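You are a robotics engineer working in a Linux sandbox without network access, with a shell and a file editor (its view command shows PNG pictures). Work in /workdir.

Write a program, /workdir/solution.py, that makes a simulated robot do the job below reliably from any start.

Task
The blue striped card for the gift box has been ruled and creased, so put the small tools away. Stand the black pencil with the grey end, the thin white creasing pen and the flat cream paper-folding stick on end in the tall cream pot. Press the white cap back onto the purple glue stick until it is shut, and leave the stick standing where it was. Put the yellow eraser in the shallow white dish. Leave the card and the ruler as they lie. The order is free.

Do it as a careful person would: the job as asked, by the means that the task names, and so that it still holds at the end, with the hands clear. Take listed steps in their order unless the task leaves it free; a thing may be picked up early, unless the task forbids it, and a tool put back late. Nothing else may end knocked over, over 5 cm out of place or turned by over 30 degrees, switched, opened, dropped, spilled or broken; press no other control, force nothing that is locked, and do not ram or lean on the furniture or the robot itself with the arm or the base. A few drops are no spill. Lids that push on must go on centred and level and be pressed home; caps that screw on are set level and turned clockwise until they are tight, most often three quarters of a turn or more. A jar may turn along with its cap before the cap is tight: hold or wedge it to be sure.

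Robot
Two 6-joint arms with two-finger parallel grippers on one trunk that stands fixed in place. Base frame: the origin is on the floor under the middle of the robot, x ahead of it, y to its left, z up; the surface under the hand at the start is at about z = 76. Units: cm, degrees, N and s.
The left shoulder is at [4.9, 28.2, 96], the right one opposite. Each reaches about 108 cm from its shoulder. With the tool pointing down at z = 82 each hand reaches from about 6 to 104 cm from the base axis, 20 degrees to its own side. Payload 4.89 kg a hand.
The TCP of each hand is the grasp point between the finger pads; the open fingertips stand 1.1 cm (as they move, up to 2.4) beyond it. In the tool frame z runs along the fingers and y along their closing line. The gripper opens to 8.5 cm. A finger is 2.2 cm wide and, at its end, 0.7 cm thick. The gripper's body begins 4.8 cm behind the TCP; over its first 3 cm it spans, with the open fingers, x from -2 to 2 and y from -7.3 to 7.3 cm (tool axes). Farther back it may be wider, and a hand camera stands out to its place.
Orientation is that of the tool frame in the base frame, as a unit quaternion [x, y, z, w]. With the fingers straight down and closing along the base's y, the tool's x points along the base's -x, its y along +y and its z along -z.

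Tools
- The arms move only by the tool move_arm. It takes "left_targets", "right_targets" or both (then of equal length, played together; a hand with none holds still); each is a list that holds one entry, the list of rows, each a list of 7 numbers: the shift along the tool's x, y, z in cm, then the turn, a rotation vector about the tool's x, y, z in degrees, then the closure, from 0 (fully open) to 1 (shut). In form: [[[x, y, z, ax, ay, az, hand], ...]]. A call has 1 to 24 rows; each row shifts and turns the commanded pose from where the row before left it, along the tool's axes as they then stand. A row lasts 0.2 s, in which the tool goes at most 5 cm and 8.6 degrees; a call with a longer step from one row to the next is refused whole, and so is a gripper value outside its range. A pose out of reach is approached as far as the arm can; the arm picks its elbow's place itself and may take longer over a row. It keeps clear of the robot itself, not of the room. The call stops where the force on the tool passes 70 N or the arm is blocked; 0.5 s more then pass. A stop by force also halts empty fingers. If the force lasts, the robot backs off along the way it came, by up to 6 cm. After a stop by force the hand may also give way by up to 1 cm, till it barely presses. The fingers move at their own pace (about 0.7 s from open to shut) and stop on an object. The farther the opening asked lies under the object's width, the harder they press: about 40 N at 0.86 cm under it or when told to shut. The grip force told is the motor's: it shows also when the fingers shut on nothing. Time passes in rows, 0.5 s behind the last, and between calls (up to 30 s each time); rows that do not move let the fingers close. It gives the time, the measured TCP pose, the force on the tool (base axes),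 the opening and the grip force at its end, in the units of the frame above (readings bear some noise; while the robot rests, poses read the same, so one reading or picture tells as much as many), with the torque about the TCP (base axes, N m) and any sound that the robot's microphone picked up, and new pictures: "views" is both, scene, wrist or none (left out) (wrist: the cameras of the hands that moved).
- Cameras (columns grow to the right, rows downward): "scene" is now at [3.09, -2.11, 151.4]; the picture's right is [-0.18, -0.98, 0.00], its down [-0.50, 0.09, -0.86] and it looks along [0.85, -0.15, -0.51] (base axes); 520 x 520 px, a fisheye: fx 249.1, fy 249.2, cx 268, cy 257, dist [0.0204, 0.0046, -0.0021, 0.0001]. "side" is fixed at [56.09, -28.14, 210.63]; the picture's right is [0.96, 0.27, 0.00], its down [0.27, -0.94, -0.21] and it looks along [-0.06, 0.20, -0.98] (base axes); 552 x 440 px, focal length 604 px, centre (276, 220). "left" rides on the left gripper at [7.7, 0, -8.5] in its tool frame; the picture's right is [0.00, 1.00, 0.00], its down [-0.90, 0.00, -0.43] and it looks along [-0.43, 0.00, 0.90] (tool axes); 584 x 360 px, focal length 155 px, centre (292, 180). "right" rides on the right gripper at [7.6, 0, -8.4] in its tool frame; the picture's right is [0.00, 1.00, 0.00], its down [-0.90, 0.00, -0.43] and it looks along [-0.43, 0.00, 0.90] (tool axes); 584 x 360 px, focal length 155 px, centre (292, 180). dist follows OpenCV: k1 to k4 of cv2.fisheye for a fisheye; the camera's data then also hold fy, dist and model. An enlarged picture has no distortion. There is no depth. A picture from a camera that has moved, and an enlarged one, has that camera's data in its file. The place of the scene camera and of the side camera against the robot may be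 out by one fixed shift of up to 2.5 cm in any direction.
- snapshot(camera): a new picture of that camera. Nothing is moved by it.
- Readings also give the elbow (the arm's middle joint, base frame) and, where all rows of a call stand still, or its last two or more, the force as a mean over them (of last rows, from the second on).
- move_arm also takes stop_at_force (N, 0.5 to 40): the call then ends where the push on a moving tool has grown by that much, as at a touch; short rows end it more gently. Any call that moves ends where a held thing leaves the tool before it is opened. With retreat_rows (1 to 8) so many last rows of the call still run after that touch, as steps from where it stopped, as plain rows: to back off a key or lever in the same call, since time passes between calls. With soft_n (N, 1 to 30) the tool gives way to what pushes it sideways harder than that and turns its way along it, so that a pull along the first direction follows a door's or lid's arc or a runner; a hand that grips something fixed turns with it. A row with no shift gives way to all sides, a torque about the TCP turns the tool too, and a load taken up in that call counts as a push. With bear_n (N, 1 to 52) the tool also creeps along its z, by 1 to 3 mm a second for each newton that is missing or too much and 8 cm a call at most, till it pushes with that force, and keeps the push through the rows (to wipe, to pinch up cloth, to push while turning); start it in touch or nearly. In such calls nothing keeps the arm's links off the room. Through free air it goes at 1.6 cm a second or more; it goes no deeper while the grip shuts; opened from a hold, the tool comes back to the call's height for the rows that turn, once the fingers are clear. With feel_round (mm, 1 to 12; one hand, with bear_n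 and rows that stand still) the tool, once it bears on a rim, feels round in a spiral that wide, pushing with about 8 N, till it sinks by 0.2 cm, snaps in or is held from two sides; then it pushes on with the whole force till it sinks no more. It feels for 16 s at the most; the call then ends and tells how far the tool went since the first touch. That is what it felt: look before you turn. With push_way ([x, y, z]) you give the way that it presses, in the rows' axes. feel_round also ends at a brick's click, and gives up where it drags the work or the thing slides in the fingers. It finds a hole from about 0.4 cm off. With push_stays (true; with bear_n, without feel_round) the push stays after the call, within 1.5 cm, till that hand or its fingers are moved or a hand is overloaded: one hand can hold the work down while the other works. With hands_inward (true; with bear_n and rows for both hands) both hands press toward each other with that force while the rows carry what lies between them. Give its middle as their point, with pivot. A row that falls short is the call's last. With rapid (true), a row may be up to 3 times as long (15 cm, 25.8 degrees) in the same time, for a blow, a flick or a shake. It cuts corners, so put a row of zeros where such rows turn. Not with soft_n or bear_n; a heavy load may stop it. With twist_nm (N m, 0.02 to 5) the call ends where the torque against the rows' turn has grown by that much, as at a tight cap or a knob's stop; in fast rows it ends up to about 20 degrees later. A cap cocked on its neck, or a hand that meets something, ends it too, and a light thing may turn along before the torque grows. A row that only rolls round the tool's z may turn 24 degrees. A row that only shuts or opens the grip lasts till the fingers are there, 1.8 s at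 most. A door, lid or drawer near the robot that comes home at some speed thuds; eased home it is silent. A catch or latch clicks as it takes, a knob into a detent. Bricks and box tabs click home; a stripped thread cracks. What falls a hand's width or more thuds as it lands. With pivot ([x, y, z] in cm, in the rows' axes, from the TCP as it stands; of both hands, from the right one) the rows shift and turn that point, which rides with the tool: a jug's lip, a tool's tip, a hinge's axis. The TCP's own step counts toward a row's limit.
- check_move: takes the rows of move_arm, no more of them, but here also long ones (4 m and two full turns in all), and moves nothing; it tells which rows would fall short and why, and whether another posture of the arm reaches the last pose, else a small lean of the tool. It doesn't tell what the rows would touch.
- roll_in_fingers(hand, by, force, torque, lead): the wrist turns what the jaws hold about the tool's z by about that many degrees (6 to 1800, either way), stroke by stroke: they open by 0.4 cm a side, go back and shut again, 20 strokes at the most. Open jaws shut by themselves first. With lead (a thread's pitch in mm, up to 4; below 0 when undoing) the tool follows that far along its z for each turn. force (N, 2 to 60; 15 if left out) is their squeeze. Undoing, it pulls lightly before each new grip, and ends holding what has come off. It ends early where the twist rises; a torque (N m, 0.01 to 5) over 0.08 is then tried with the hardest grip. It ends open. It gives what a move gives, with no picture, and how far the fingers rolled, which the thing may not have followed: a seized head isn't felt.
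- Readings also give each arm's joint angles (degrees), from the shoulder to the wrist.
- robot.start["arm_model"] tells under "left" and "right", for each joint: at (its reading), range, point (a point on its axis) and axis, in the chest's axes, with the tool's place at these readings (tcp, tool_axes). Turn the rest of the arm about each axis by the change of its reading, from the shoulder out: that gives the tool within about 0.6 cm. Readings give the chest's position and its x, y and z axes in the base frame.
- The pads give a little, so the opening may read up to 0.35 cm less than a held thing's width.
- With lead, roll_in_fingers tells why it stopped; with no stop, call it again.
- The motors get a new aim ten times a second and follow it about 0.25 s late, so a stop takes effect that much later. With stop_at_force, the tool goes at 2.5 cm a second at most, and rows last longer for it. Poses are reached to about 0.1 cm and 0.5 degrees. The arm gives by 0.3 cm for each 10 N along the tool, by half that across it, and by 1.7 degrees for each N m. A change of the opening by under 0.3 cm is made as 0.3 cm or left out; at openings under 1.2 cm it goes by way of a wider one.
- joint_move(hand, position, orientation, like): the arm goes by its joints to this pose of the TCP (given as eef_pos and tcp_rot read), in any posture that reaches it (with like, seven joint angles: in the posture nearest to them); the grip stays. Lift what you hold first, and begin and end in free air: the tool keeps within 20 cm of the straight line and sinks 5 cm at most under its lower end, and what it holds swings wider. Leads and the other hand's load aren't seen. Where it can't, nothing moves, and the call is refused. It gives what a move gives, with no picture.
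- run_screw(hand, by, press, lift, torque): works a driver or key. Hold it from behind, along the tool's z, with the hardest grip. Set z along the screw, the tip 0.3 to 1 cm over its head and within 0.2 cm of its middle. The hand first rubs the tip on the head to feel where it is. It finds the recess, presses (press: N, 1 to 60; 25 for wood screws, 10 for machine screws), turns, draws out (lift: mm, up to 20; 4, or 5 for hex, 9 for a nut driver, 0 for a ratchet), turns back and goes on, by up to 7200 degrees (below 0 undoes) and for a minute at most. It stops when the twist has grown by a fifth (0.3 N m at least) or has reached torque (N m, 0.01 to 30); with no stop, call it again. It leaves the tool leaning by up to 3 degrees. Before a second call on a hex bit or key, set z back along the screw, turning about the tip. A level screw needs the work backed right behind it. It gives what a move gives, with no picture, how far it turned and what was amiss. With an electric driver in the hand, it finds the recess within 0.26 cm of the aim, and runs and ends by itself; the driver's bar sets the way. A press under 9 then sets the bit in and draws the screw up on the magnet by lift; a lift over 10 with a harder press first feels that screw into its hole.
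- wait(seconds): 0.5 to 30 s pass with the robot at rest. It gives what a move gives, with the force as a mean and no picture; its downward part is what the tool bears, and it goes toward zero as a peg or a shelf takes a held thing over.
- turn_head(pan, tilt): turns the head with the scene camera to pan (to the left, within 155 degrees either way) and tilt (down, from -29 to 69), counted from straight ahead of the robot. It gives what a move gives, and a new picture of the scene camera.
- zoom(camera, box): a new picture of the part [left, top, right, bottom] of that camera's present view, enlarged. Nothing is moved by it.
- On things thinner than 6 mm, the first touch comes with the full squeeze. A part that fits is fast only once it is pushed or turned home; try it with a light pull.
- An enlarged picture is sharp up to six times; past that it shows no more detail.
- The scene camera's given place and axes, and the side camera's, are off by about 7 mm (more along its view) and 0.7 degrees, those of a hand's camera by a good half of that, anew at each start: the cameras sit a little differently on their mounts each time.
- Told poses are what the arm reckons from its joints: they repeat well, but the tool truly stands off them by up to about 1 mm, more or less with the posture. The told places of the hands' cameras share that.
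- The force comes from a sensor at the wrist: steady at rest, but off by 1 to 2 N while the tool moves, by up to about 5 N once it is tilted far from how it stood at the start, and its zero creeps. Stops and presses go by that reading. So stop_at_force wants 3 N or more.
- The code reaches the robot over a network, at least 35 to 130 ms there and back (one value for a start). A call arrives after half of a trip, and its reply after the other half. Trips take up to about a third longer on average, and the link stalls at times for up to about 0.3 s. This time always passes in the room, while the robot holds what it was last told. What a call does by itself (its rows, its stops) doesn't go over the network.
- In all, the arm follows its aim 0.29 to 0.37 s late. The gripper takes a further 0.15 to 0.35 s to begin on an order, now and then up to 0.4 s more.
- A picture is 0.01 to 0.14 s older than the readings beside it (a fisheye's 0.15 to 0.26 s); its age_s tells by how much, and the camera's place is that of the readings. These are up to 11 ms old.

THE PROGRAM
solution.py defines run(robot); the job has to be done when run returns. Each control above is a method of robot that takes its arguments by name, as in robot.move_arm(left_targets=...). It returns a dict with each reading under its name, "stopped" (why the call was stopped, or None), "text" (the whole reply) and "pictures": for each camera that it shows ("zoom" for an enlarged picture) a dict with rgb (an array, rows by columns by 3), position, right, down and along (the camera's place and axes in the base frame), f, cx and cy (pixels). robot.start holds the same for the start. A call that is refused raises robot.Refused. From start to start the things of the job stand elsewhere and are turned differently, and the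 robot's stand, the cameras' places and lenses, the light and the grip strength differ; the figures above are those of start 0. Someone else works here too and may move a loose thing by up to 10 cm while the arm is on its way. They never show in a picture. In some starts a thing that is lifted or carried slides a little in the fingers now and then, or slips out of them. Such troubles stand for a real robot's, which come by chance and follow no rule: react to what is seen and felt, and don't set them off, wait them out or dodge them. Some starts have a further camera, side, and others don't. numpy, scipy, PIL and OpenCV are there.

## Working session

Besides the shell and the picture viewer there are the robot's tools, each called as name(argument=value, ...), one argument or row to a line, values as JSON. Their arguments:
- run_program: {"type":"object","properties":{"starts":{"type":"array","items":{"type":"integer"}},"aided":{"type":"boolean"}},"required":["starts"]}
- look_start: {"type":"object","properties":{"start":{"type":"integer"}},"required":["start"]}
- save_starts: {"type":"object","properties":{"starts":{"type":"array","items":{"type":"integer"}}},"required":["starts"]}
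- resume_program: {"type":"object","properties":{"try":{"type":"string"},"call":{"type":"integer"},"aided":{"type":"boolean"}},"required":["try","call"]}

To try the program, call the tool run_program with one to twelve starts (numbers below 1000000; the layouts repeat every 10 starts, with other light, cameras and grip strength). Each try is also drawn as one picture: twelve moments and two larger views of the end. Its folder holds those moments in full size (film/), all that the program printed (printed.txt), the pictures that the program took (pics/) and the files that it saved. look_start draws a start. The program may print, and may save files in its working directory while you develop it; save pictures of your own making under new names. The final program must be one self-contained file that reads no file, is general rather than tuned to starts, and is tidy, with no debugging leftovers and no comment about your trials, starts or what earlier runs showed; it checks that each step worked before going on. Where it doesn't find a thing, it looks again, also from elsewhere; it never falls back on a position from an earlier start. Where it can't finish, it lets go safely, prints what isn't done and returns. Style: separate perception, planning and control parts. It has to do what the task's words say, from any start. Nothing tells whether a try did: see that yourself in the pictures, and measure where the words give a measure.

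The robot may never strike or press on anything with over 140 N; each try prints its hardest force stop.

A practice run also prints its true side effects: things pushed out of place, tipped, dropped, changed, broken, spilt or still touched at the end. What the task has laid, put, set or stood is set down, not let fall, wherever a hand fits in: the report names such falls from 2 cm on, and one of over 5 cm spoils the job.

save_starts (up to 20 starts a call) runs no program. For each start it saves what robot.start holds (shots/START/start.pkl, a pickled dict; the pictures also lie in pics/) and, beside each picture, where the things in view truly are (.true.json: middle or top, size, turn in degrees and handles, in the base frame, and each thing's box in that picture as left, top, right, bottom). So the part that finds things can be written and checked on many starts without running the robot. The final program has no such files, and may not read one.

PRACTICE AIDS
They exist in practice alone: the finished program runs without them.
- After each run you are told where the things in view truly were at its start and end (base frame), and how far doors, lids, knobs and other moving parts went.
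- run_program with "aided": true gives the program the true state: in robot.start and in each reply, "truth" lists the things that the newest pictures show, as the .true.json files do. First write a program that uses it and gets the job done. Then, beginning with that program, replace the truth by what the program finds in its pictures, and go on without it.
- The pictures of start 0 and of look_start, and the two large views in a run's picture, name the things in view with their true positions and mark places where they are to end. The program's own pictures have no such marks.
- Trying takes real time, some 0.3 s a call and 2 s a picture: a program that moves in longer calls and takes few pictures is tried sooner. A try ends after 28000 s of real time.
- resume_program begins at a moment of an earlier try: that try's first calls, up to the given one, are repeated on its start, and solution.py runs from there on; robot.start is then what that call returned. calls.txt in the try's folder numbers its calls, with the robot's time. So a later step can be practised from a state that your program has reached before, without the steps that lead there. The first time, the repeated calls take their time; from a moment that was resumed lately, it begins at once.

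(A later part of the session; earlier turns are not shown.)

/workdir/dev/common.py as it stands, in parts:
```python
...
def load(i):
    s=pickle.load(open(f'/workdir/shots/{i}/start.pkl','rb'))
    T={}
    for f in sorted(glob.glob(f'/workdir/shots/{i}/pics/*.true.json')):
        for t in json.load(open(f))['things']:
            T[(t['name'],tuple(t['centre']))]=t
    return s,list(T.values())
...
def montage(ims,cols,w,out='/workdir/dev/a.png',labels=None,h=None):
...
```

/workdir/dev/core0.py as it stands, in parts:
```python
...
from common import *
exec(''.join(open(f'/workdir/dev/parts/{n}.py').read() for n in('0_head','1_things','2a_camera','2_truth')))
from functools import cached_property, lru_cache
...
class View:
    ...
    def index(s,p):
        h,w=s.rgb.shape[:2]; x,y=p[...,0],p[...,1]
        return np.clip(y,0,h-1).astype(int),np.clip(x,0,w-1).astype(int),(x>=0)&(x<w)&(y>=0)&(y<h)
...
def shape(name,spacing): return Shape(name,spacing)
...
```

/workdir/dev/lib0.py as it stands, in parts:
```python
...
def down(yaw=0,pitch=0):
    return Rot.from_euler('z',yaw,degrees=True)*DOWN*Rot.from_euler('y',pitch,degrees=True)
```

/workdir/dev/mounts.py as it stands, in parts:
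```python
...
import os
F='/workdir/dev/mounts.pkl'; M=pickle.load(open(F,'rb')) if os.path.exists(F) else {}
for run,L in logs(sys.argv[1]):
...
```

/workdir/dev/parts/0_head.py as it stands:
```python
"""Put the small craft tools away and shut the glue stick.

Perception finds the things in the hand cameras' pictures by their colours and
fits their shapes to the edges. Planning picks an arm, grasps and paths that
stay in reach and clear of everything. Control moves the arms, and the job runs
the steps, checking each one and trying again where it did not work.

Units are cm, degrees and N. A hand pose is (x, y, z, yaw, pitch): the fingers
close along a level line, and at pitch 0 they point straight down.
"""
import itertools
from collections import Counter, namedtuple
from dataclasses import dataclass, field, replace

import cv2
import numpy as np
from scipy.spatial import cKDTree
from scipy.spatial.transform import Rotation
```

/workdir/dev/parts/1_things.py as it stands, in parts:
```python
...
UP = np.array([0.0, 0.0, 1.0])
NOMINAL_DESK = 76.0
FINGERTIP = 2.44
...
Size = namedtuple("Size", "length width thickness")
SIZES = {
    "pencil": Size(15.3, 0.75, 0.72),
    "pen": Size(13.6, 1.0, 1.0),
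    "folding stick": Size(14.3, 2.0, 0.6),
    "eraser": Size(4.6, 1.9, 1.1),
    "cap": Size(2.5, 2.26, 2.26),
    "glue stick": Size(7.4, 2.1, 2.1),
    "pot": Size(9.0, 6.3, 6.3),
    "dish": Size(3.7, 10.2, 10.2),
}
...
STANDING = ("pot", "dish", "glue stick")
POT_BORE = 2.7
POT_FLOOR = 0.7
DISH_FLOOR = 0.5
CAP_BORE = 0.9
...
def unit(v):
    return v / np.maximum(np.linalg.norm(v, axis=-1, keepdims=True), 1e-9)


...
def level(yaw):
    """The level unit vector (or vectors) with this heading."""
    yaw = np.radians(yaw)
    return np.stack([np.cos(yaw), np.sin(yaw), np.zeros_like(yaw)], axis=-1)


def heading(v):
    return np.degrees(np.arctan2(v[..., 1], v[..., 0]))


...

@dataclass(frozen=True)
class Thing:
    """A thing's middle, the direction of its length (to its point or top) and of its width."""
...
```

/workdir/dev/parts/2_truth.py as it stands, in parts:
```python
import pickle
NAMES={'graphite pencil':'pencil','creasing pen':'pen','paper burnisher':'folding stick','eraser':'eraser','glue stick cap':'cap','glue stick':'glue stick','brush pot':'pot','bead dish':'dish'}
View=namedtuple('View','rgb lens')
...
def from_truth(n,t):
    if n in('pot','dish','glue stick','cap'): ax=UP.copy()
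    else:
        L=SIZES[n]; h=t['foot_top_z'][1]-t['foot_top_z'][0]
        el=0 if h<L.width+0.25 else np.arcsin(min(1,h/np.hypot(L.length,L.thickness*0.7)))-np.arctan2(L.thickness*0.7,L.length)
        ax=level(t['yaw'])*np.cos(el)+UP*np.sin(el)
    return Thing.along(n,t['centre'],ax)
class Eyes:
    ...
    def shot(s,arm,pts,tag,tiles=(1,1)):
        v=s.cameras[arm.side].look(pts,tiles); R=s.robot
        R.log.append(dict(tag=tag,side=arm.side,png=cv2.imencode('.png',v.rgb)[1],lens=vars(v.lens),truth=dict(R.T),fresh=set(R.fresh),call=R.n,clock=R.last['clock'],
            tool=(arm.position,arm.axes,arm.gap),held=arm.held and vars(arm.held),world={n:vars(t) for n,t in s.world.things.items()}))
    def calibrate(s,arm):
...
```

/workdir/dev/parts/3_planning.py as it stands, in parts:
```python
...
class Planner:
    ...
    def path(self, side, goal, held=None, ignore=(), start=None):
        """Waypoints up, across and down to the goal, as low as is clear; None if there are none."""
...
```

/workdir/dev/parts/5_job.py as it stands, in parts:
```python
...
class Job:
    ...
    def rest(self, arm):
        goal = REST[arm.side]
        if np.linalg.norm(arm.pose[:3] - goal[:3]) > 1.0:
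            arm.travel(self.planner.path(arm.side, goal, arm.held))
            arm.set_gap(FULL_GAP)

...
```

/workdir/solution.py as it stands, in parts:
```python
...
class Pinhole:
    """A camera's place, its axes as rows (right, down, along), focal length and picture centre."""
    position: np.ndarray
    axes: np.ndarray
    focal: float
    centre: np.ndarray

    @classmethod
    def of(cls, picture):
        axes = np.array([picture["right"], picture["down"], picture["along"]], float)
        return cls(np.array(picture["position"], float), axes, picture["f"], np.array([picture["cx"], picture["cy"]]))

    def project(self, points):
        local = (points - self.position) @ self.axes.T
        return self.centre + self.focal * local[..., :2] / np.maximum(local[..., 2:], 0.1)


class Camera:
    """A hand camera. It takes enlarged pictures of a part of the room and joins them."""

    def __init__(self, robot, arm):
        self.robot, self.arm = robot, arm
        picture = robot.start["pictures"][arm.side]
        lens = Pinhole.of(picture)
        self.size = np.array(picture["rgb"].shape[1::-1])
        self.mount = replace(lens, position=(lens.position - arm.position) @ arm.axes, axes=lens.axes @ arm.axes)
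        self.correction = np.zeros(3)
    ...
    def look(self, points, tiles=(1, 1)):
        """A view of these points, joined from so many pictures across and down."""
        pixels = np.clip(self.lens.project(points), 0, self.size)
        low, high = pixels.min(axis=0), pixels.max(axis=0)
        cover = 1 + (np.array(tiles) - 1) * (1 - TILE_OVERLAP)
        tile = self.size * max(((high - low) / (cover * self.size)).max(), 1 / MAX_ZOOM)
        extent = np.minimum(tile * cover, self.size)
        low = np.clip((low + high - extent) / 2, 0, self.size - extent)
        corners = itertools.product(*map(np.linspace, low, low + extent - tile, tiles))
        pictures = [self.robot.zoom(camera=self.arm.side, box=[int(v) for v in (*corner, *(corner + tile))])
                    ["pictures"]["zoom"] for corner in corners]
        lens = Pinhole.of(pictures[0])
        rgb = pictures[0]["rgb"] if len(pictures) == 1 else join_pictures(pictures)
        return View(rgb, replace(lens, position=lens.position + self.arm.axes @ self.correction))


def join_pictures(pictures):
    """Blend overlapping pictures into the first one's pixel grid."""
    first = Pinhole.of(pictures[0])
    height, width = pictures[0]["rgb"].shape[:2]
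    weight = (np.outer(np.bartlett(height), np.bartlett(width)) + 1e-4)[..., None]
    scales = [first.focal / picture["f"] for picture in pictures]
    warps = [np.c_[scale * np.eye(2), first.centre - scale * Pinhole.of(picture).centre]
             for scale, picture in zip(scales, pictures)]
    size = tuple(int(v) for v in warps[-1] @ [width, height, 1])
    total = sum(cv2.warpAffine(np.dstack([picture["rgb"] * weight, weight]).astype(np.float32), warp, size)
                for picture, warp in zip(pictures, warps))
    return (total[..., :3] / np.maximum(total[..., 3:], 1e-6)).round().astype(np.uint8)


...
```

View /workdir/dev/a.png

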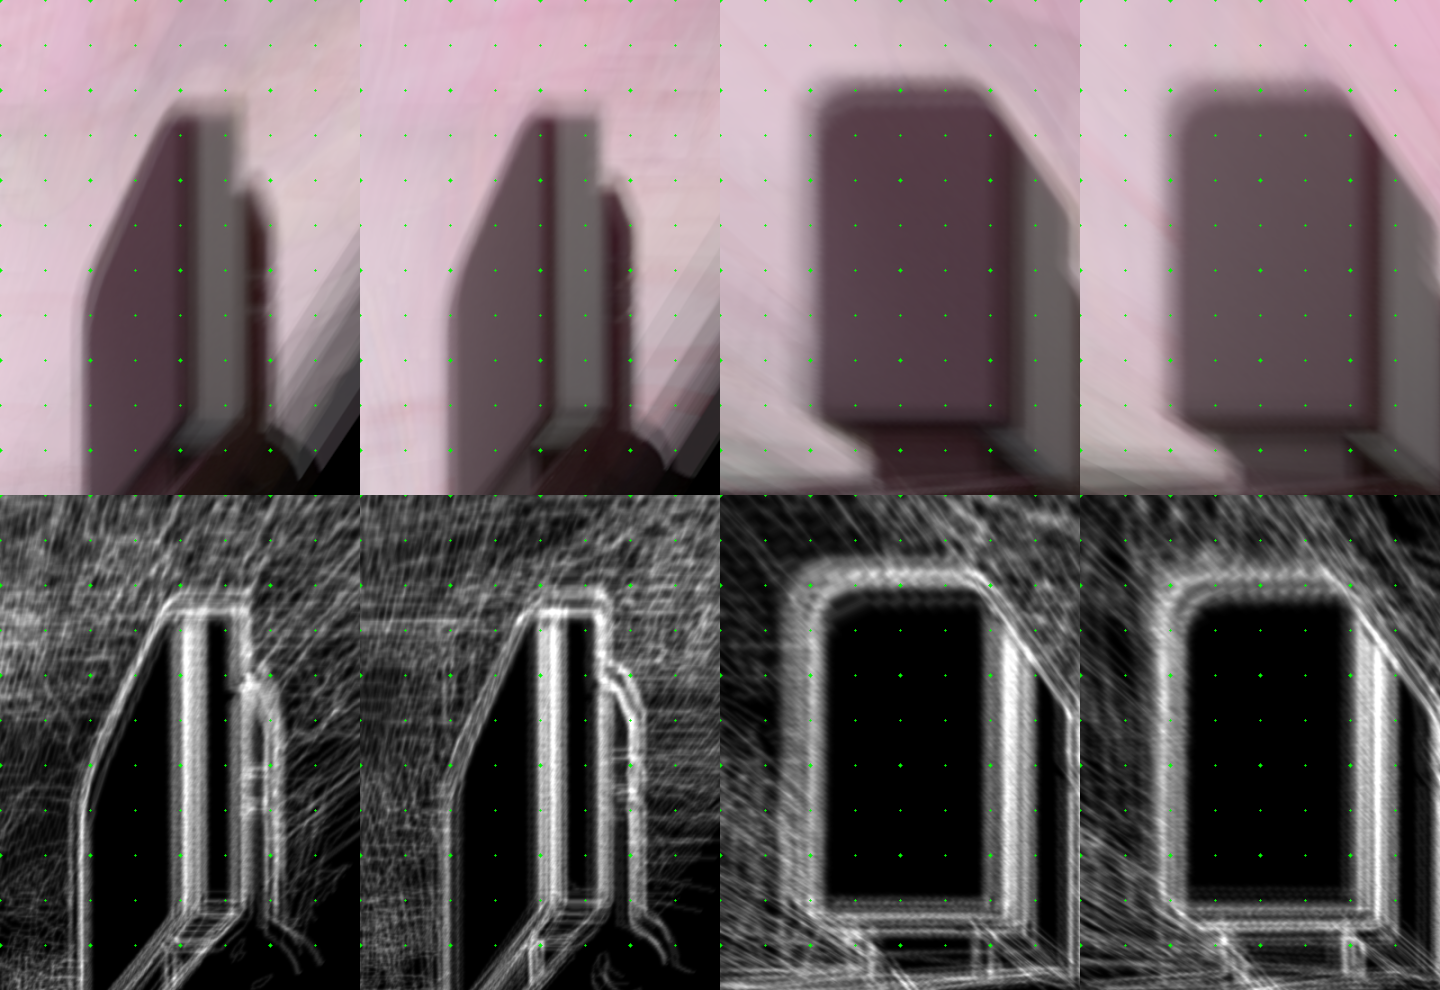

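```bash
cd /workdir/dev && cat > parts/2a_camera.py <<'E'
# ----------------------------------------------------------------------------
# Perception: cameras and pictures
# ----------------------------------------------------------------------------

MAX_ZOOM = 6.0
TILE_OVERLAP = 0.1
EDGE_DIRECTIONS = 8

# Each colour is a range of pinkness, of warmth and of brightness.
COLOURS = {
    "white": ((-0.06, 0.09), (-0.08, 0.20), (60, 255)),
    "cream": ((-0.08, 0.10), (0.08, 0.42), (60, 255)),
    "mirrored white": ((-0.03, 0.20), (-0.05, 0.32), (60, 255)),
    "shaded white": ((-0.25, 0.06), (0.0, 1.0), (0, 160)),
    "yellow": ((-2.0, 0.04), (0.45, 4.0), (60, 255)),
    "purple": ((0.35, 2.0), (-1.0, 0.02), (40, 255)),
    "rose": ((0.28, 1.1), (0.20, 0.80), (40, 255)),
    "grey": ((-0.08, 0.18), (-0.60, 0.18), (0, 180)),
    "black": ((-0.15, 0.7), (-0.70, 0.45), (0, 100)),
    "desk": ((0.19, 0.42), (0.05, 0.40), (60, 255)),
}
COLOUR_SLACK = np.array([0.07, 0.09, 45.0], np.float32)


def colour_match(tints, colour):
    """How well tints suit a colour, from 0 to 1."""
    low, high = np.array(COLOURS[colour], np.float32).T
    return np.clip(1 - (np.maximum(low - tints, tints - high) / COLOUR_SLACK).max(axis=-1), 0, 1)


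@dataclass(frozen=True)
class Pinhole:
    """A camera's place, its axes as rows (right, down, along), focal length and picture centre."""
    position: np.ndarray
    axes: np.ndarray
    focal: float
    centre: np.ndarray

    @classmethod
    def of(cls, picture):
        axes = np.array([picture["right"], picture["down"], picture["along"]], float)
        return cls(np.array(picture["position"], float), axes, picture["f"], np.array([picture["cx"], picture["cy"]]))

    def project(self, points):
        local = (points - self.position) @ self.axes.T
        return self.centre + self.focal * local[..., :2] / np.maximum(local[..., 2:], 0.1)

    def rays(self, pixels):
        return unit((pixels - self.centre) / self.focal @ self.axes[:2] + self.axes[2])

    def pixels_per_cm(self, points):
        return self.focal / np.maximum((points - self.position) @ self.axes[2], 1.0)


class View:
    """A picture with its camera, and the spheres of the hand that hide a part of it."""
    CELL = 4

    def __init__(self, rgb, lens, blockers=()):
        self.rgb, self.lens = cv2.GaussianBlur(rgb, (0, 0), 1.2), lens
        self.size = np.array(rgb.shape[1::-1])
        rays = lens.rays(np.dstack(np.meshgrid(*(np.arange(0, side, self.CELL) for side in self.size))))
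        self.clear = np.ones(rays.shape[:2], bool)
        for *centre, radius in blockers:
            offset = centre - lens.position
            self.clear &= rays @ offset < np.sqrt(max(offset @ offset - radius ** 2, 0))

    @cached_property
    def tints(self):
        red, green, blue = cv2.split(np.log(self.rgb + np.float32(8)))
        return np.dstack([(red + blue) / 2 - green, red - blue, np.maximum.reduce(cv2.split(self.rgb))])

    @cached_property
    def edge_distances(self):
        """For each direction, how far each pixel lies from an edge that runs that way."""
        dx, dy = cv2.Sobel(self.rgb, cv2.CV_16S, 1, 0), cv2.Sobel(self.rgb, cv2.CV_16S, 0, 1)
        edges = cv2.Canny(dx, dy, 18, 30, L2gradient=True) > 0
        doubled_angle = np.angle(-((dx[edges] + 1j * dy[edges]) ** 2).sum(axis=1))
        distances = []
        for direction in np.linspace(0, 2 * np.pi, EDGE_DIRECTIONS, endpoint=False):
            empty = np.ones(edges.shape, np.uint8)
            empty[edges] = np.cos(doubled_angle - direction) < 0.75
            distances.append(cv2.distanceTransform(empty, cv2.DIST_L2, 3))
        return np.minimum(distances, 1e3)

    def pixels(self, points):
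        """The rows and columns at which points appear, and whether they are in sight."""
        exact = self.lens.project(points)
        column, row = np.moveaxis(np.clip(exact, 0, self.size - 1).astype(int), -1, 0)
        inside = (np.abs(exact[..., 0] - column) < 1) & (np.abs(exact[..., 1] - row) < 1)
        return row, column, inside & self.clear[row // self.CELL, column // self.CELL]

    def colour_match(self, points, colour):
        row, column, in_sight = self.pixels(points)
        return colour_match(self.tints[row, column], colour), in_sight

    def edge_match(self, points, onward, tolerance):
        """How near the points lie to edges that run toward the onward points, from 0 to 1."""
        row, column, in_sight = self.pixels(points)
        run = self.lens.project(onward) - self.lens.project(points)
        direction = np.round(heading(run) * EDGE_DIRECTIONS / 180).astype(int) % EDGE_DIRECTIONS
        allowed = np.hypot(1.3, tolerance * self.lens.pixels_per_cm(points))
        return 1 / (1 + (self.edge_distances[direction, row, column] / allowed) ** 2), in_sight


class Camera:
    """A hand camera. It takes enlarged pictures of a part of the room and joins them."""

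    def __init__(self, robot, arm):
        self.robot, self.arm = robot, arm
        picture = robot.start["pictures"][arm.side]
        lens = Pinhole.of(picture)
        self.size = np.array(picture["rgb"].shape[1::-1])
        self.mount = replace(lens, position=(lens.position - arm.position) @ arm.axes, axes=lens.axes @ arm.axes)
        self.correction = np.zeros(3)

    @property
    def lens(self):
        return replace(self.mount, position=self.arm.to_base(self.mount.position),
                       axes=self.mount.axes @ self.arm.axes.T)

    def faces(self, points):
        pixels = self.lens.project(points)
        return bool(np.any(np.all((pixels > 0) & (pixels < self.size), axis=-1)))

    def blockers(self):
        """Spheres round the fingers and their load."""
        spheres = finger_spheres(self.arm.gap)
        if self.arm.held is not None:
            spheres = np.vstack([spheres, self.arm.held.spheres()])
        return np.c_[self.arm.to_base(spheres[:, :3]), spheres[:, 3]]

    def look(self, points, tiles=(1, 1), past_hand=True):
        """A view of these points, joined from so many pictures across and down."""
        pixels = np.clip(self.lens.project(points), 0, self.size)
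        low, high = pixels.min(axis=0), pixels.max(axis=0)
        cover = 1 + (np.array(tiles) - 1) * (1 - TILE_OVERLAP)
        tile = self.size * max(((high - low) / (cover * self.size)).max(), 1 / MAX_ZOOM)
        extent = np.minimum(tile * cover, self.size)
        low = np.clip((low + high - extent) / 2, 0, self.size - extent)
        corners = itertools.product(*map(np.linspace, low, low + extent - tile, tiles))
        pictures = [self.robot.zoom(camera=self.arm.side, box=[int(v) for v in (*corner, *(corner + tile))])
                    ["pictures"]["zoom"] for corner in corners]
        lens = Pinhole.of(pictures[0])
        lens = replace(lens, position=lens.position + self.arm.axes @ self.correction)
        rgb = pictures[0]["rgb"] if len(pictures) == 1 else join_pictures(pictures)
        return View(rgb, lens, self.blockers() if past_hand else ())


def join_pictures(pictures):
    """Blend overlapping pictures into the first one's pixel grid."""
    first = Pinhole.of(pictures[0])
    height, width = pictures[0]["rgb"].shape[:2]
    weight = (np.outer(np.bartlett(height), np.bartlett(width)) + 1e-4)[..., None]
    scales = [first.focal / picture["f"] for picture in pictures]
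    warps = [np.c_[scale * np.eye(2), first.centre - scale * Pinhole.of(picture).centre]
             for scale, picture in zip(scales, pictures)]
    size = tuple(int(v) for v in warps[-1] @ [width - 4, height - 4, 1])
    total = sum(cv2.warpAffine(np.dstack([picture["rgb"] * weight, weight]).astype(np.float32), warp, size)
                for picture, warp in zip(pictures, warps))
    return (total[..., :3] / np.maximum(total[..., 3:], 1e-6)).round().astype(np.uint8)


E
cat > parts/2b_shapes.py <<'E'
# ----------------------------------------------------------------------------
# Perception: matching shapes to a view
# ----------------------------------------------------------------------------

# A profile lists corners as (place along the axis, half width, colour up to the next corner).
PROFILES = {
    "pencil": [(-7.55, 0, "grey"), (-7.55, 0.37, "grey"), (-5.55, 0.37, "white"), (-5.2, 0.37, "black"),
               (6.85, 0.37, "cream"), (7.65, 0.02, None)],
    "pen": [(-6.78, 0, "white"), (-6.78, 0.37, "white"), (-6.1, 0.45, "white"), (1.88, 0.47, "rose"),
            (5.05, 0.49, "rose"), (5.07, 0.3, None), (6.1, 0.08, None), (6.8, 0.06, None)],
    "folding stick": [(-7.1, 0, "cream"), (-7.1, 0.98, "cream"), (5.68, 0.98, "cream"), (6.3, 0.77, "cream"),
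                      (7.1, 0.32, "cream"), (7.15, 0, None)],
    "eraser": [(-2.27, 0.95, None), (-2.05, 1.0, "yellow"), (0.66, 0.99, "mirrored white"), (2.27, 0.95, None)],
    "cap": [(-1.25, 0, "shaded white"), (-1.25, 0.9, "white"), (-1.25, 1.13, "mirrored white"),
            (1.15, 1.13, "white"), (1.27, 1.03, "white"), (1.27, 0, None)],
    "glue stick": [(-3.7, 1.05, "mirrored white"), (-2.53, 1.07, "purple"), (1.78, 1.08, "mirrored white"),
                   (2.06, 1.05, "white"), (2.08, 0.88, "mirrored white"), (2.95, 0.86, "white"),
                   (3.0, 0.79, "mirrored white"), (3.58, 0.8, "white"), (3.68, 0.7, "white"), (3.68, 0, None)],
    "pot": [(-4.47, 3.02, "mirrored white"), (4.46, 3.2, "cream"), (4.46, 2.79, "shaded white"), (4.46, 0, None)],
    "dish": [(1.82, 5.18, "white"), (1.85, 4.99, "white"), (1.85, 0, None)],
}
BOXY = ("eraser", "folding stick")
FINE = 0.04
GRID = 0.3
RANDOM = np.random.default_rng(0)

# Edges of an open finger pad in the tool frame, with y counted from the pad's face.
PAD_OUTLINE = np.array([[(-1.05, 0.0, -2.5), (-1.05, 0.0, 0.6)], [(-0.6, 0.0, 1.1), (0.7, 0.0, 1.1)],
                        [(0.97, 0.1, 0.98), (0.97, 0.62, 0.98)], [(1.1, 0.71, 0.15), (1.1, 0.71, 0.7)],
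                        [(-0.95, 0.0, -2.68), (-0.6, 0.0, -2.68)]])

Match = namedtuple("Match", "score thing")


class Shape:
    """The edges and colours that a thing shows, sampled at a spacing.

    A sample is (place along the axis, half width, angle from the side that faces the camera,
    -1 or 1 on the outline, -1 or 1 on an end face).
    """

    def __init__(self, name, spacing):
        self.name, self.size = name, SIZES[name]
        profile = PROFILES[name]
        edges, patches = [], defaultdict(list)
        for (*first, colour), (*second, _) in zip(profile, profile[1:]):
            run = np.subtract(second, first)
            count = int(round(np.linalg.norm(run) / spacing))
            for share in (np.arange(count) + 0.5) / count:
                spot = first + share * run
                if run[0] > 0.15:
                    edges += [[(*(spot + step * run), 90 * side, side, 0) for step in (0, 0.01)] for side in (-1, 1)]
                    patches[colour] += [(*spot, angle, 0, 0) for angle in (-35, 0, 35)]
                elif self.end_at(spot[0]):
                    patches[colour] += [(*spot, angle, 0, self.end_at(spot[0])) for angle in (45, 135, 225, 315)]
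        for (*_, colour_before), (along, radius, colour) in zip(profile[:1] + profile, profile):
            end = self.end_at(along)
            if radius > 0.2 and (end or colour != colour_before):
                angles = np.linspace(-180, 180, int(np.clip(2 * np.pi * radius / spacing, 8, 32)), endpoint=False)
                edges += [[(along, radius, angle + step, 0, end) for step in (0, 1)]
                          for angle in angles if end or abs(angle) < 80]
        self.edges, self.onward = np.array(edges, np.float32).transpose(1, 0, 2)
        self.patches = {colour: np.array(samples, np.float32) for colour, samples in patches.items() if colour}
        self.main_colour = max(self.patches, key=lambda colour: len(self.patches[colour]))

    def end_at(self, along):
        return np.sign(along) * (abs(along) > self.size.length / 2 - 0.15)

    def place(self, samples, poses, eye):
        """Where the samples lie in each pose, and whether their side and their end face the eye."""
        along, radius, angle, outline, end = samples.T
        flatness = self.size.thickness / self.size.width
        frames = np.stack([poses.axis, poses.across, np.cross(poses.axis, poses.across)], axis=1).astype(np.float32)
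        beyond, beside, above = (frames @ (eye - poses.centre).astype(np.float32)[..., None]).transpose(1, 0, 2)
        above, angle = above / flatness, np.radians(angle)
        away = np.hypot(beside, above) + 1e-6
        side_faces = away * np.where(outline, 0.7, np.cos(angle)) > radius
        if self.name in BOXY:
            beside, above = np.cbrt(np.cbrt([beside, above]))
        angle = angle + np.arctan2(above, beside) - outline * np.arcsin(np.minimum(radius / away, 1))
        cos, sin = np.cos(angle), np.sin(angle)
        if self.name in BOXY:
            radius = radius / np.maximum(np.maximum(np.abs(cos), np.abs(sin)), 0.78)
        local = np.stack([np.broadcast_to(along, cos.shape), radius * cos, radius * flatness * sin], axis=-1)
        return poses.centre[:, None] + local @ frames, side_faces, beyond * end > self.size.length / 2

    def scores(self, view, poses, tolerance, exposed=None, least=0.6):
        """How well each pose suits the view, from 0 to 1; less where under `least` of it is in sight."""
        def share(points, facing, match, in_sight):
            if exposed is not None:
                facing = facing & exposed(points, view.lens.position)
            seen = facing & in_sight
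            return (match * seen).sum(axis=1), seen.sum(axis=1), facing.sum(axis=1)

        points, side_faces, end_faces = self.place(self.edges, poses, view.lens.position)
        onward = self.place(self.onward, poses, view.lens.position)[0]
        total, seen, facing = share(points, side_faces | end_faces, *view.edge_match(points, onward, tolerance))
        edges = total / np.maximum(np.maximum(seen, least * facing), 0.2 * len(self.edges))
        logs, weights = 0.0, 1e-6
        for colour, samples in self.patches.items():
            points, side_faces, end_faces = self.place(samples, poses, view.lens.position)
            facing = np.where(samples[:, 4], end_faces, side_faces)
            total, seen, _ = share(points, facing, *view.colour_match(points, colour))
            logs = logs + np.sqrt(seen) * np.log(0.1 + 0.9 * total / np.maximum(seen, 1))
            weights = weights + np.sqrt(seen)
        return edges * np.exp(logs / weights)


SHAPES = {name: Shape(name, 0.35) for name in SIZES}
ROUGH_SHAPES = {name: Shape(name, np.clip(max(size) / 6, 0.8, 1.6)) for name, size in SIZES.items()}


def maximise(score, dimensions, coarse, rounds=9, count=120):
    """The best of ever closer random trials; score takes rows of unit spread and a shrinking tolerance."""
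    best, spread = np.zeros(dimensions), np.eye(dimensions)
    for tolerance in np.geomspace(coarse, FINE, rounds):
        trials = RANDOM.multivariate_normal(best, spread, count)
        leaders = trials[np.argsort(-score(trials, tolerance))[:count // 8]]
        best = leaders[:count // 20].mean(axis=0)
        spread = 0.9 * (leaders - best).T @ (leaders - best) / len(leaders) + 0.15 * spread
    return best


def fit(views, guess, shifts, turns=(), pivot=None, stiffness=0.0, **sight):
    """Refine a pose by multiples of these shifts and turns; stiffness holds it near the guess."""
    moves = np.array([(*shift, 0, 0, 0) for shift in shifts] + [(0, 0, 0, *turn) for turn in turns])

    def score(trials, tolerance):
        poses = guess.moved(trials @ moves, pivot)
        return np.mean([SHAPES[guess.name].scores(view, poses, tolerance, **sight) for view in views], axis=0)

    best = maximise(lambda trials, tolerance: score(trials, tolerance) - stiffness * (trials ** 2).sum(axis=1),
                    len(moves), coarse=0.25, rounds=5 + len(moves), count=40 * len(moves))
    return Match(score(best[None], FINE)[0], guess.moved(best @ moves, pivot))


def best_guesses(views, poses, count, **sight):
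    """The few distinct poses, out of many, that suit the views best."""
    name = poses.name
    for shapes, tolerance, kept in ((ROUGH_SHAPES, 0.3, 600), (SHAPES, 0.2, 600)):
        batches = np.array_split(np.arange(len(poses.centre)), 1 + len(poses.centre) // 2000)
        scores = np.concatenate([sum(shapes[name].scores(view, poses[batch], tolerance, **sight) for view in views)
                                 for batch in batches])
        poses = poses[np.argsort(-scores)[:kept]]
    guesses = []
    while len(poses.centre) and len(guesses) < count:
        guesses.append(poses[0])
        poses = poses[poses.distance(poses[0]) > 0.8 + poses.size.length / 10]
    return guesses


def best_match(matches):
    return max(matches, key=lambda match: match.score, default=Match(0.0, None))


def fit_on_desk(view, guess, spread, **sight):
    """Refine the place and heading of a thing at rest."""
    turns = [] if abs(guess.axis[2]) > 0.9 else [UP * np.degrees(spread / guess.size.length)]
    return fit([view], guess, spread * np.eye(3)[:2], turns, **sight)


def search_desk(view, attitude, low, high, floor_at, **sight):
    """The best match of a thing at rest between two corners; attitude is the thing resting at the origin."""
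    spots = np.array(np.meshgrid(*map(np.arange, low, high, (GRID, GRID)), [0.0])).reshape(3, -1).T
    spots[:, 2] = floor_at(spots)
    if abs(attitude.axis[2]) > 0.9:
        on_desk, in_sight = view.colour_match(spots + attitude.centre, "desk")
        spots = spots[in_sight & (on_desk < 0.9)]
        yaws = np.zeros(len(spots))
    else:
        match, in_sight = view.colour_match(spots + attitude.centre, SHAPES[attitude.name].main_colour)
        spots = spots[in_sight & (match > 0.4)]
        headings = int(np.clip(40000 / max(len(spots), 1), 12, 40))
        yaws = 360.0 * (np.arange(headings) + RANDOM.random((len(spots), 1))).ravel() / headings
        spots = np.repeat(spots, headings, axis=0)
    if not len(spots):
        return Match(0.0, None)
    poses = attitude.moved(np.c_[spots, np.outer(yaws, UP)])
    return best_match(fit_on_desk(view, guess, 0.4, **sight) for guess in best_guesses([view], poses, 3, **sight))


def mount_error(view, arm):
    """How far a hand camera sits off its told place, in the tool frame, as the open pads show."""
    lines = np.concatenate([(PAD_OUTLINE + [0, arm.gap / 2, 0]) * [1, side, 1] for side in (-1, 1)])
    points = np.linspace(lines[:, 0], lines[:, 1], 13)
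    points, onward = points[:-1].reshape(-1, 3), points[1:].reshape(-1, 3)

    def score(errors, tolerance):
        match, _ = view.edge_match(*(arm.to_base(p - errors[:, None]) for p in (points, onward)), tolerance)
        return match.mean(axis=1)

    trials = RANDOM.normal(0, 0.55, (20000, 3))
    rough = trials[np.argmax(score(trials, 0.08))]
    return rough + 0.08 * maximise(lambda steps, tolerance: score(rough + 0.08 * steps, tolerance / 2), 3, 0.15)


E
python - <<'E'
p='/workdir/dev/parts/0_head.py'
s=open(p).read()
s=s.replace("from collections import Counter, namedtuple\nfrom dataclasses import dataclass, field, replace\n","from collections import Counter, defaultdict, namedtuple\nfrom dataclasses import dataclass, field, replace\nfrom functools import cached_property\n")
open(p,'w').write(s)

p='/workdir/dev/parts/1_things.py'
s=open(p).read()
a=s.index('@dataclass(frozen=True)\nclass Thing')
s=s[:a]+'''def finger_spheres(gap):
    """Spheres (x, y, z, radius) in the tool frame that cover both fingers."""
    half = gap / 2
    finger = [(x, half + 0.37, 2.05, 0.4) for x in (-0.7, 0.0, 0.7)]
    finger += [(x, half + 0.68, z, 0.72) for x in (-0.45, 0.45) for z in (1.1, 0.1, -0.9)]
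    finger += [(0, half + 1.7, -2.9, 1.7), (0, 0.55 * half + 3.0, -5.2, 1.8), (0, 4.9, -7.4, 2.0),
               (0, 1.5, -7.0, 2.3), (0, 2.0, -9.0, 2.3)]
    return np.vstack([finger, np.array(finger) * [1, -1, 1, 1]])


def hand_spheres(gap):
    """Spheres in the tool frame that cover the gripper and its camera."""
    body = [(0, 0, z, 4.3) for z in (-12.5, -16.5, -20.5)]
    body += [(-4.3, 0, -9.9, 2.1), (-4.3, 0, -11.5, 2.1), (7.95, 0, -10.2, 2.4), (5.0, 0, -11.8, 1.3)]
    return np.vstack([finger_spheres(gap), body])


@dataclass(frozen=True, eq=False)
class Thing:
    """A thing's middle, the direction of its length (to its point or top) and of its width.

    With rows of these in place of single vectors it stands for many poses of the thing.
    """
    name: str
    centre: np.ndarray
    axis: np.ndarray
    across: np.ndarray

    @classmethod
    def along(cls, name, centre, axis):
        """The thing with its width level."""
        return cls(name, np.asarray(centre, float), axis, level(heading(axis) + 90.0))

    def __getitem__(self, rows):
        return Thing(self.name, self.centre[rows], self.axis[rows], self.across[rows])

    @property
    def size(self):
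        return SIZES[self.name]

    @property
    def foot(self):
        return self.centre - self.axis * self.size.length / 2

    @property
    def top(self):
        return self.centre + self.axis * self.size.length / 2

    @property
    def upright(self):
        return self.axis[2] > 0.9

    def distance(self, other):
        """How far the ends lie from those of another pose of this thing."""
        return np.linalg.norm([self.foot - other.foot, self.top - other.top], axis=-1).max(axis=0)

    def moved(self, moves, pivot=None):
        """The thing shifted by a move's first three numbers and turned by its rotation vector."""
        pivot = self.centre if pivot is None else pivot
        turn = Rotation.from_rotvec(moves[..., 3:], degrees=True).as_matrix()
        return Thing(self.name, pivot + moves[..., :3] + turn @ (self.centre - pivot),
                     turn @ self.axis, turn @ self.across)

    def in_tool(self, origin, axes):
        return Thing(self.name, (self.centre - origin) @ axes, self.axis @ axes, self.across @ axes)

    def in_base(self, origin, axes):
        return Thing(self.name, origin + axes @ self.centre, axes @ self.axis, axes @ self.across)

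    def surroundings(self, margin):
        """Points that enclose the thing with a margin."""
        ring = (margin + self.size.width / 2) * level(np.arange(0.0, 360.0, 45.0))
        return np.vstack([self.foot + ring, self.top + ring])

    def spheres(self):
        """Spheres that fill a slim thing."""
        length, width, thickness = self.size
        if self.name in ("cap", "glue stick"):
            length += 0.4 * thickness
        steps = np.linspace(-0.5, 0.5, int(1.5 * length / thickness)) * (length - thickness)
        lanes = np.linspace(-0.5, 0.5, 3) * (width - thickness) if width > 1.5 * thickness else [0.0]
        return np.array([[*(self.centre + step * self.axis + lane * self.across), thickness / 2]
                         for step in steps for lane in lanes])


@dataclass
class World:
    """What is known of the desk: two of its edges, the job's things, and points that other things may fill."""
    front_edge: float = 30.0
    right_edge: float = -50.0
    things: dict = field(default_factory=dict)
    clutter: np.ndarray = field(default_factory=lambda: np.zeros((0, 3)))

    def floor_at(self, points):
        """The height on which a thing comes to rest at these points."""
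        if "dish" not in self.things:
            return DESK
        from_middle = np.linalg.norm((points - self.things["dish"].centre)[..., :2], axis=-1)
        return DESK + DISH_FLOOR * (from_middle < 3.5)


'''
s=s.replace("NOMINAL_DESK = 76.0","DESK = 76.0").replace("DISH_FLOOR = 0.5","DISH_FLOOR = 0.6").replace("POT_FLOOR = 0.7","POT_FLOOR = 0.45").replace('"eraser": Size(4.6, 1.9, 1.1)','"eraser": Size(4.6, 1.95, 1.1)').replace('"pot": Size(9.0, 6.3, 6.3)','"pot": Size(9.0, 6.4, 6.4)').replace('Size(3.7, 10.2, 10.2)','Size(3.7, 10.4, 10.4)')
open(p,'w').write(s)
E
cp parts/2_truth.py old_truth.py
cat > core.py <<'E'
import sys,time; sys.path[:0]=['/workdir','/workdir/dev']
from common import *
exec(''.join(open(f'/workdir/dev/parts/{n}.py').read() for n in('0_head','1_things','2a_camera','2b_shapes')))
cv2.setNumThreads(1)
NAMES={'graphite pencil':'pencil','creasing pen':'pen','paper burnisher':'folding stick','eraser':'eraser','glue stick cap':'cap','glue stick':'glue stick','brush pot':'pot','bead dish':'dish'}
def from_truth(n,t):
    if n in('pot','dish','glue stick','cap'): ax=UP.copy()
    else:
        L=SIZES[n]; h=t['foot_top_z'][1]-t['foot_top_z'][0]
        el=0 if h<L.width+0.25 else np.arcsin(min(1,h/np.hypot(L.length,L.thickness*0.7)))-np.arctan2(L.thickness*0.7,L.length)
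        ax=level(t['yaw'])*np.cos(el)+UP*np.sin(el)
    return Thing.along(n,t['centre'],ax)
MOUNTS=pickle.load(open('/workdir/dev/mounts.pkl','rb'))
class FakeArm:
    def __init__(s,e): s.position,s.axes,s.gap=e['tool']; s.held=e['held'] and Thing(**e['held']); s.side=e['side']
    def to_base(s,p): return s.position+p@s.axes.T
def corrected(e,m):
    m=np.r_[m,0,0,0][:6]; L=Pinhole(**e['lens']); A=e['tool'][1]
    return replace(L,position=L.position+A@m[:3],axes=L.axes@A@Rotation.from_rotvec(m[3:],degrees=True).as_matrix().T@A.T)
def view_of(e,m,past=True):
    c=Camera.__new__(Camera); c.arm=FakeArm(e)
    return View(rgb(e),corrected(e,m),c.blockers() if past else ())
def on_desk(e,n):
    t=e['truth'].get(n)
    return t and n in e['fresh'] and t['foot_top_z'][0]<76.15 and not (e['held'] and e['held']['name']==n) and (n!='cap' or t['tilt']<5)
def capped(e): return e['truth']['cap']['centre'][2]>82 and not (e['held'] and e['held']['name']=='cap')
def draw(view,t,im=None,col=(0,255,0)):
    im=view.rgb.copy() if im is None else im
    if t is None: return im
    S=SHAPES[t.name]; pts,a,b=S.place(S.edges,t[None],view.lens.position)
    for p in view.lens.project(pts)[a|b]: cv2.circle(im,(int(p[0]),int(p[1])),1,col,-1)
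    return im
E
cat > padtune.py <<'E'
from core import *
import core
D=[]
for run,L in logs('01[12]*'):
    for k,e in enumerate([e for e in L['log'] if e['tag']==('calib',)]): D.append((run,k,e,*MOUNTS[run,e['side']]))
V=[View(rgb(e),corrected(e,np.r_[0,0,0,m[3:]])) for _,_,e,m,_ in D]; A=[FakeArm(d[2]) for d in D]
def sc(v,arm,err,i,tol=0.01):
    lines=np.concatenate([(PAD_OUTLINE[i:i+1]+[0,arm.gap/2,0])*[1,s,1] for s in(-1,1)]); p=np.linspace(lines[:,0],lines[:,1],13)
    return v.edge_match(arm.to_base(p[:-1]-err),arm.to_base(p[1:]-err),tol)[0].mean()
for it in range(4):
    E=np.array([mount_error(v,a) for v,a in zip(V,A)]); T=np.array([d[3][:3] for d in D]); g=np.array([d[4]>=3 for d in D])
    bias=np.median((E-T)[g],0); print('bias',bias.round(3),'std',(E-T)[g].std(0).round(3),[round(np.mean([sc(v,a,e,i) for v,a,e in zip(V,A,E)]),2) for i in range(len(PAD_OUTLINE))])
    if it==3: break
    E2=E-bias*[1,0,1]
    for i,ax in enumerate((0,2,2,1,2)):
        for d in(0.04,0.02,0.01):
            for ends in([0,1],[0],[1]):
                r=[]
                for x in(-d,0,d):
                    PAD_OUTLINE[i,ends,ax]+=x; r.append(np.mean([sc(v,a,e,i) for v,a,e in zip(V,A,E2)])); PAD_OUTLINE[i,ends,ax]-=x
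                PAD_OUTLINE[i,ends,ax]+=(np.argmax(r)-1)*d
print(PAD_OUTLINE.round(2).tolist())
for i in range(0,len(D),4):
    for j in(0,1): print(D[i][0],(E-T)[i+j].round(2),(E-T)[i+j+2].round(2),D[i+j][4])
E
time python padtune.py
```

```text
bias [ 0.022  0.005 -0.036] std [0.062 0.07  0.076] [np.float64(0.86), np.float64(0.75), np.float64(0.92), np.float64(0.87), np.float64(0.63)]
bias [-0.001  0.005  0.   ] std [0.061 0.068 0.076] [np.float64(0.95), np.float64(0.94), np.float64(0.9), np.float64(0.96), np.float64(0.7)]
bias [-0.001  0.005 -0.001] std [0.061 0.069 0.076] [np.float64(0.95), np.float64(0.93), np.float64(0.9), np.float64(0.96), np.float64(0.7)]
bias [-0.001  0.005 -0.003] std [0.06  0.069 0.075] [np.float64(0.95), np.float64(0.94), np.float64(0.9), np.float64(0.96), np.float64(0.7)]
[[[-1.05, 0.0, -2.5], [-1.03, 0.0, 0.6]], [[-0.6, 0.0, 1.08], [0.7, 0.0, 1.1]], [[0.97, 0.1, 0.99], [0.97, 0.62, 0.98]], [[1.1, 0.67, 0.15], [1.1, 0.68, 0.7]], [[-0.95, 0.0, -2.63], [-0.6, 0.0, -2.65]]]
011_start21 [-0.02  0.06 -0.19] [-0.03  0.04 -0.14] 6
011_start21 [-0.04  0.    0.  ] [ 0.01  0.01 -0.01] 3
011_start32 [-0.05  0.04  0.18] [-0.05  0.06  0.15] 5
011_start32 [ 0.07  0.   -0.03] [0.08 0.04 0.01] 3
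012_start109 [0.02 0.03 0.03] [-0.04 -0.01 -0.01] 4
012_start109 [0.02 0.05 0.02] [ 0.03  0.06 -0.03] 6
012_start111 [-0.06  0.04 -0.05] [-0.11  0.03  0.  ] 5
012_start111 [-0.02  0.02  0.03] [ 0.05 -0.    0.01] 10
012_start43 [-0.05  0.   -0.05] [-0.06  0.01 -0.03] 11
012_start43 [-0.06 -0.19  0.12] [ 0.03 -0.19  0.11] 3
012_start54 [ 0.09 -0.16 -0.12] [ 0.05 -0.19 -0.18] 0
012_start54 [ 0.06  0.05 -0.02] [ 0.1   0.07 -0.04] 11
012_start65 [ 0.16  0.02 -0.  ] [ 0.11 -0.01 -0.  ] 0
012_start65 [0.05 0.02 0.02] [ 0.07 -0.01  0.01] 12
012_start76 [-0.05 -0.06  0.02] [-0.06 -0.05  0.03] 8
012_start76 [ 0.03 -0.09  0.05] [ 0.08 -0.09 -0.01] 11
012_start87 [-0.09  0.13 -0.07] [-0.13  0.09 -0.08] 4
012_start87 [ 0.04 -0.05 -0.1 ] [ 0.05 -0.02 -0.09] 6
012_start98 [-0.03 -0.09 -0.05] [-0.07 -0.04 -0.02] 7
012_start98 [ 0.05 -0.08  0.1 ] [ 0.08 -0.06  0.07] 5
real	1m14.871s
user	1m3.887s
sys	0m11.157s
```

```bash
cd /workdir/dev && python - <<'E'
p='parts/2b_shapes.py'
s=open(p).read()
a=s.index('PAD_OUTLINE = '); b=s.index('Match = ')
s=s[:a]+'''PAD_OUTLINE = np.array([[(-1.05, 0.0, -2.5), (-1.03, 0.0, 0.6)], [(-0.6, 0.0, 1.08), (0.7, 0.0, 1.1)],
                        [(0.97, 0.1, 0.98), (0.97, 0.62, 0.98)], [(1.1, 0.67, 0.15), (1.1, 0.67, 0.7)],
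                        [(-0.95, 0.0, -2.64), (-0.6, 0.0, -2.64)]])

'''+s[b:]
open(p,'w').write(s)
E
cat >> core.py <<'E'
def pad_errors(L):
    C=[e for e in L['log'] if e['tag'][0]=='calib'][-2:]
    return {e['side']:mount_error(View(rgb(e),Pinhole(**e['lens'])),FakeArm(e)) for e in C}
def attitude(n):
    s=SIZES[n]
    return Thing.along(n,s.length/2*UP,UP) if n in STANDING+('cap',) else Thing.along(n,s.thickness/2*UP,level(0.))
E
cat > t_survey.py <<'E'
from core import *
R={n:[] for n in SIZES}; bad=[]
for run,L in logs(sys.argv[1]):
    m=pad_errors(L); S=[e for e in L['log'] if e['tag'][0]=='survey']
    for e in S[:2]+S[-2:]:
        v=view_of(e,m[e['side']])
        for n in SIZES:
            t0=time.process_time(); mt=search_desk(v,attitude(n),(30,-66),(104,65),lambda p:DESK,least=0.8); dt=time.process_time()-t0
            t=from_truth(n,e['truth'][n]); d=mt.thing.distance(t) if mt.thing else 99; there=bool(on_desk(e,n))
            R[n].append((there,d<2.5,mt.score,d,dt,e in S[:2] if 0 else any(e is x for x in S[:2])))
            if (there and (d>=2.5 or mt.score<0.55) and R[n][-1][5]) or (d>=2.5 and mt.score>0.45):
                im=draw(v,mt.thing); 
                for c in ([t.centre] if there else [])+([mt.thing.centre] if d>=2.5 and mt.score>0.45 else []):
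                    x,y=np.clip(v.lens.project(c),90,v.size-90).astype(int); bad.append((im[y-60:y+60,x-90:x+90],f"{e['id']} {n[:6]} {mt.score:.2f} d{d:.1f}"))
for n,r in R.items():
    r=np.array(r,float); ok=r[:,1]>0
    print(n,'first',np.sort(r[ok&(r[:,5]>0),2]).round(2),'last',np.sort(r[ok&(r[:,5]==0),2]).round(2)[[0,1,2,-1]] if (ok&(r[:,5]==0)).sum()>3 else '','false',np.sort(r[~ok,2])[-4:].round(2),'missed',int((r[:,0]*~ok).sum()),'err',np.percentile(r[ok,3],[50,100]).round(2),'t',r[:,4].mean().round(2))
if bad: montage([b[0] for b in bad[:30]],5,300,labels=[b[1] for b in bad[:30]])
E
export OMP_NUM_THREADS=1 OPENBLAS_NUM_THREADS=1; time python t_survey.py '01[12]*'
```

```text
pencil first [0.43 0.47 0.64 0.64 0.66 0.67 0.71 0.72 0.76 0.79 0.89] last  false [0.6  0.64 0.65 0.68] missed 10 err [0.53 1.35] t 0.94
pen first [0.47 0.59 0.6  0.64 0.64 0.67 0.72 0.72 0.73 0.73 0.74 0.75 0.78 0.78
 0.78 0.79 0.79] last  false [0.56 0.56 0.58 0.63] missed 3 err [0.42 1.41] t 1.07
folding stick first [0.53 0.63 0.64 0.64 0.65 0.65 0.67 0.68 0.7  0.72 0.74 0.74 0.75 0.77
 0.78 0.79 0.81 0.81 0.82] last  false [0.61 0.64 0.82 0.86] missed 1 err [0.38 1.17] t 0.89
eraser first [0.55 0.58 0.59 0.59 0.62 0.64 0.66 0.66 0.67 0.69 0.69 0.72 0.72 0.73
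 0.73 0.75 0.75 0.77] last [0.47 0.5  0.57 0.8 ] false [0.33 0.34 0.35 0.36] missed 2 err [0.54 1.36] t 0.35
cap first [0.48 0.61 0.62 0.63 0.64 0.66 0.67 0.68 0.69 0.7  0.72 0.72 0.74 0.75
 0.76 0.76 0.78 0.8  0.8  0.81] last  false [0.55 0.55 0.59 0.62] missed 0 err [0.34 0.63] t 0.29
glue stick first [0.51 0.6  0.61 0.61 0.63 0.63 0.64 0.64 0.65 0.65 0.66 0.66 0.67 0.67
 0.69 0.69 0.7  0.73 0.74 0.74] last [0.38 0.4  0.4  0.47] false [] missed 0 err [0.34 0.7 ] t 0.35
pot first [0.53 0.57 0.67 0.67 0.67 0.71 0.72 0.73 0.73 0.8  0.81 0.82 0.82 0.84
 0.84 0.84 0.85 0.88 0.89 0.9 ] last [0.43 0.44 0.54 0.8 ] false [] missed 0 err [0.31 0.79] t 0.37
dish first [0.6  0.63 0.63 0.7  0.7  0.7  0.72 0.72 0.73 0.75 0.76 0.76 0.76 0.77
 0.79 0.79 0.8  0.81 0.81 0.81] last [0.54 0.57 0.57 0.8 ] false [] missed 0 err [0.37 1.37] t 0.26
real	3m13.401s
user	3m9.506s
sys	0m3.793s
```

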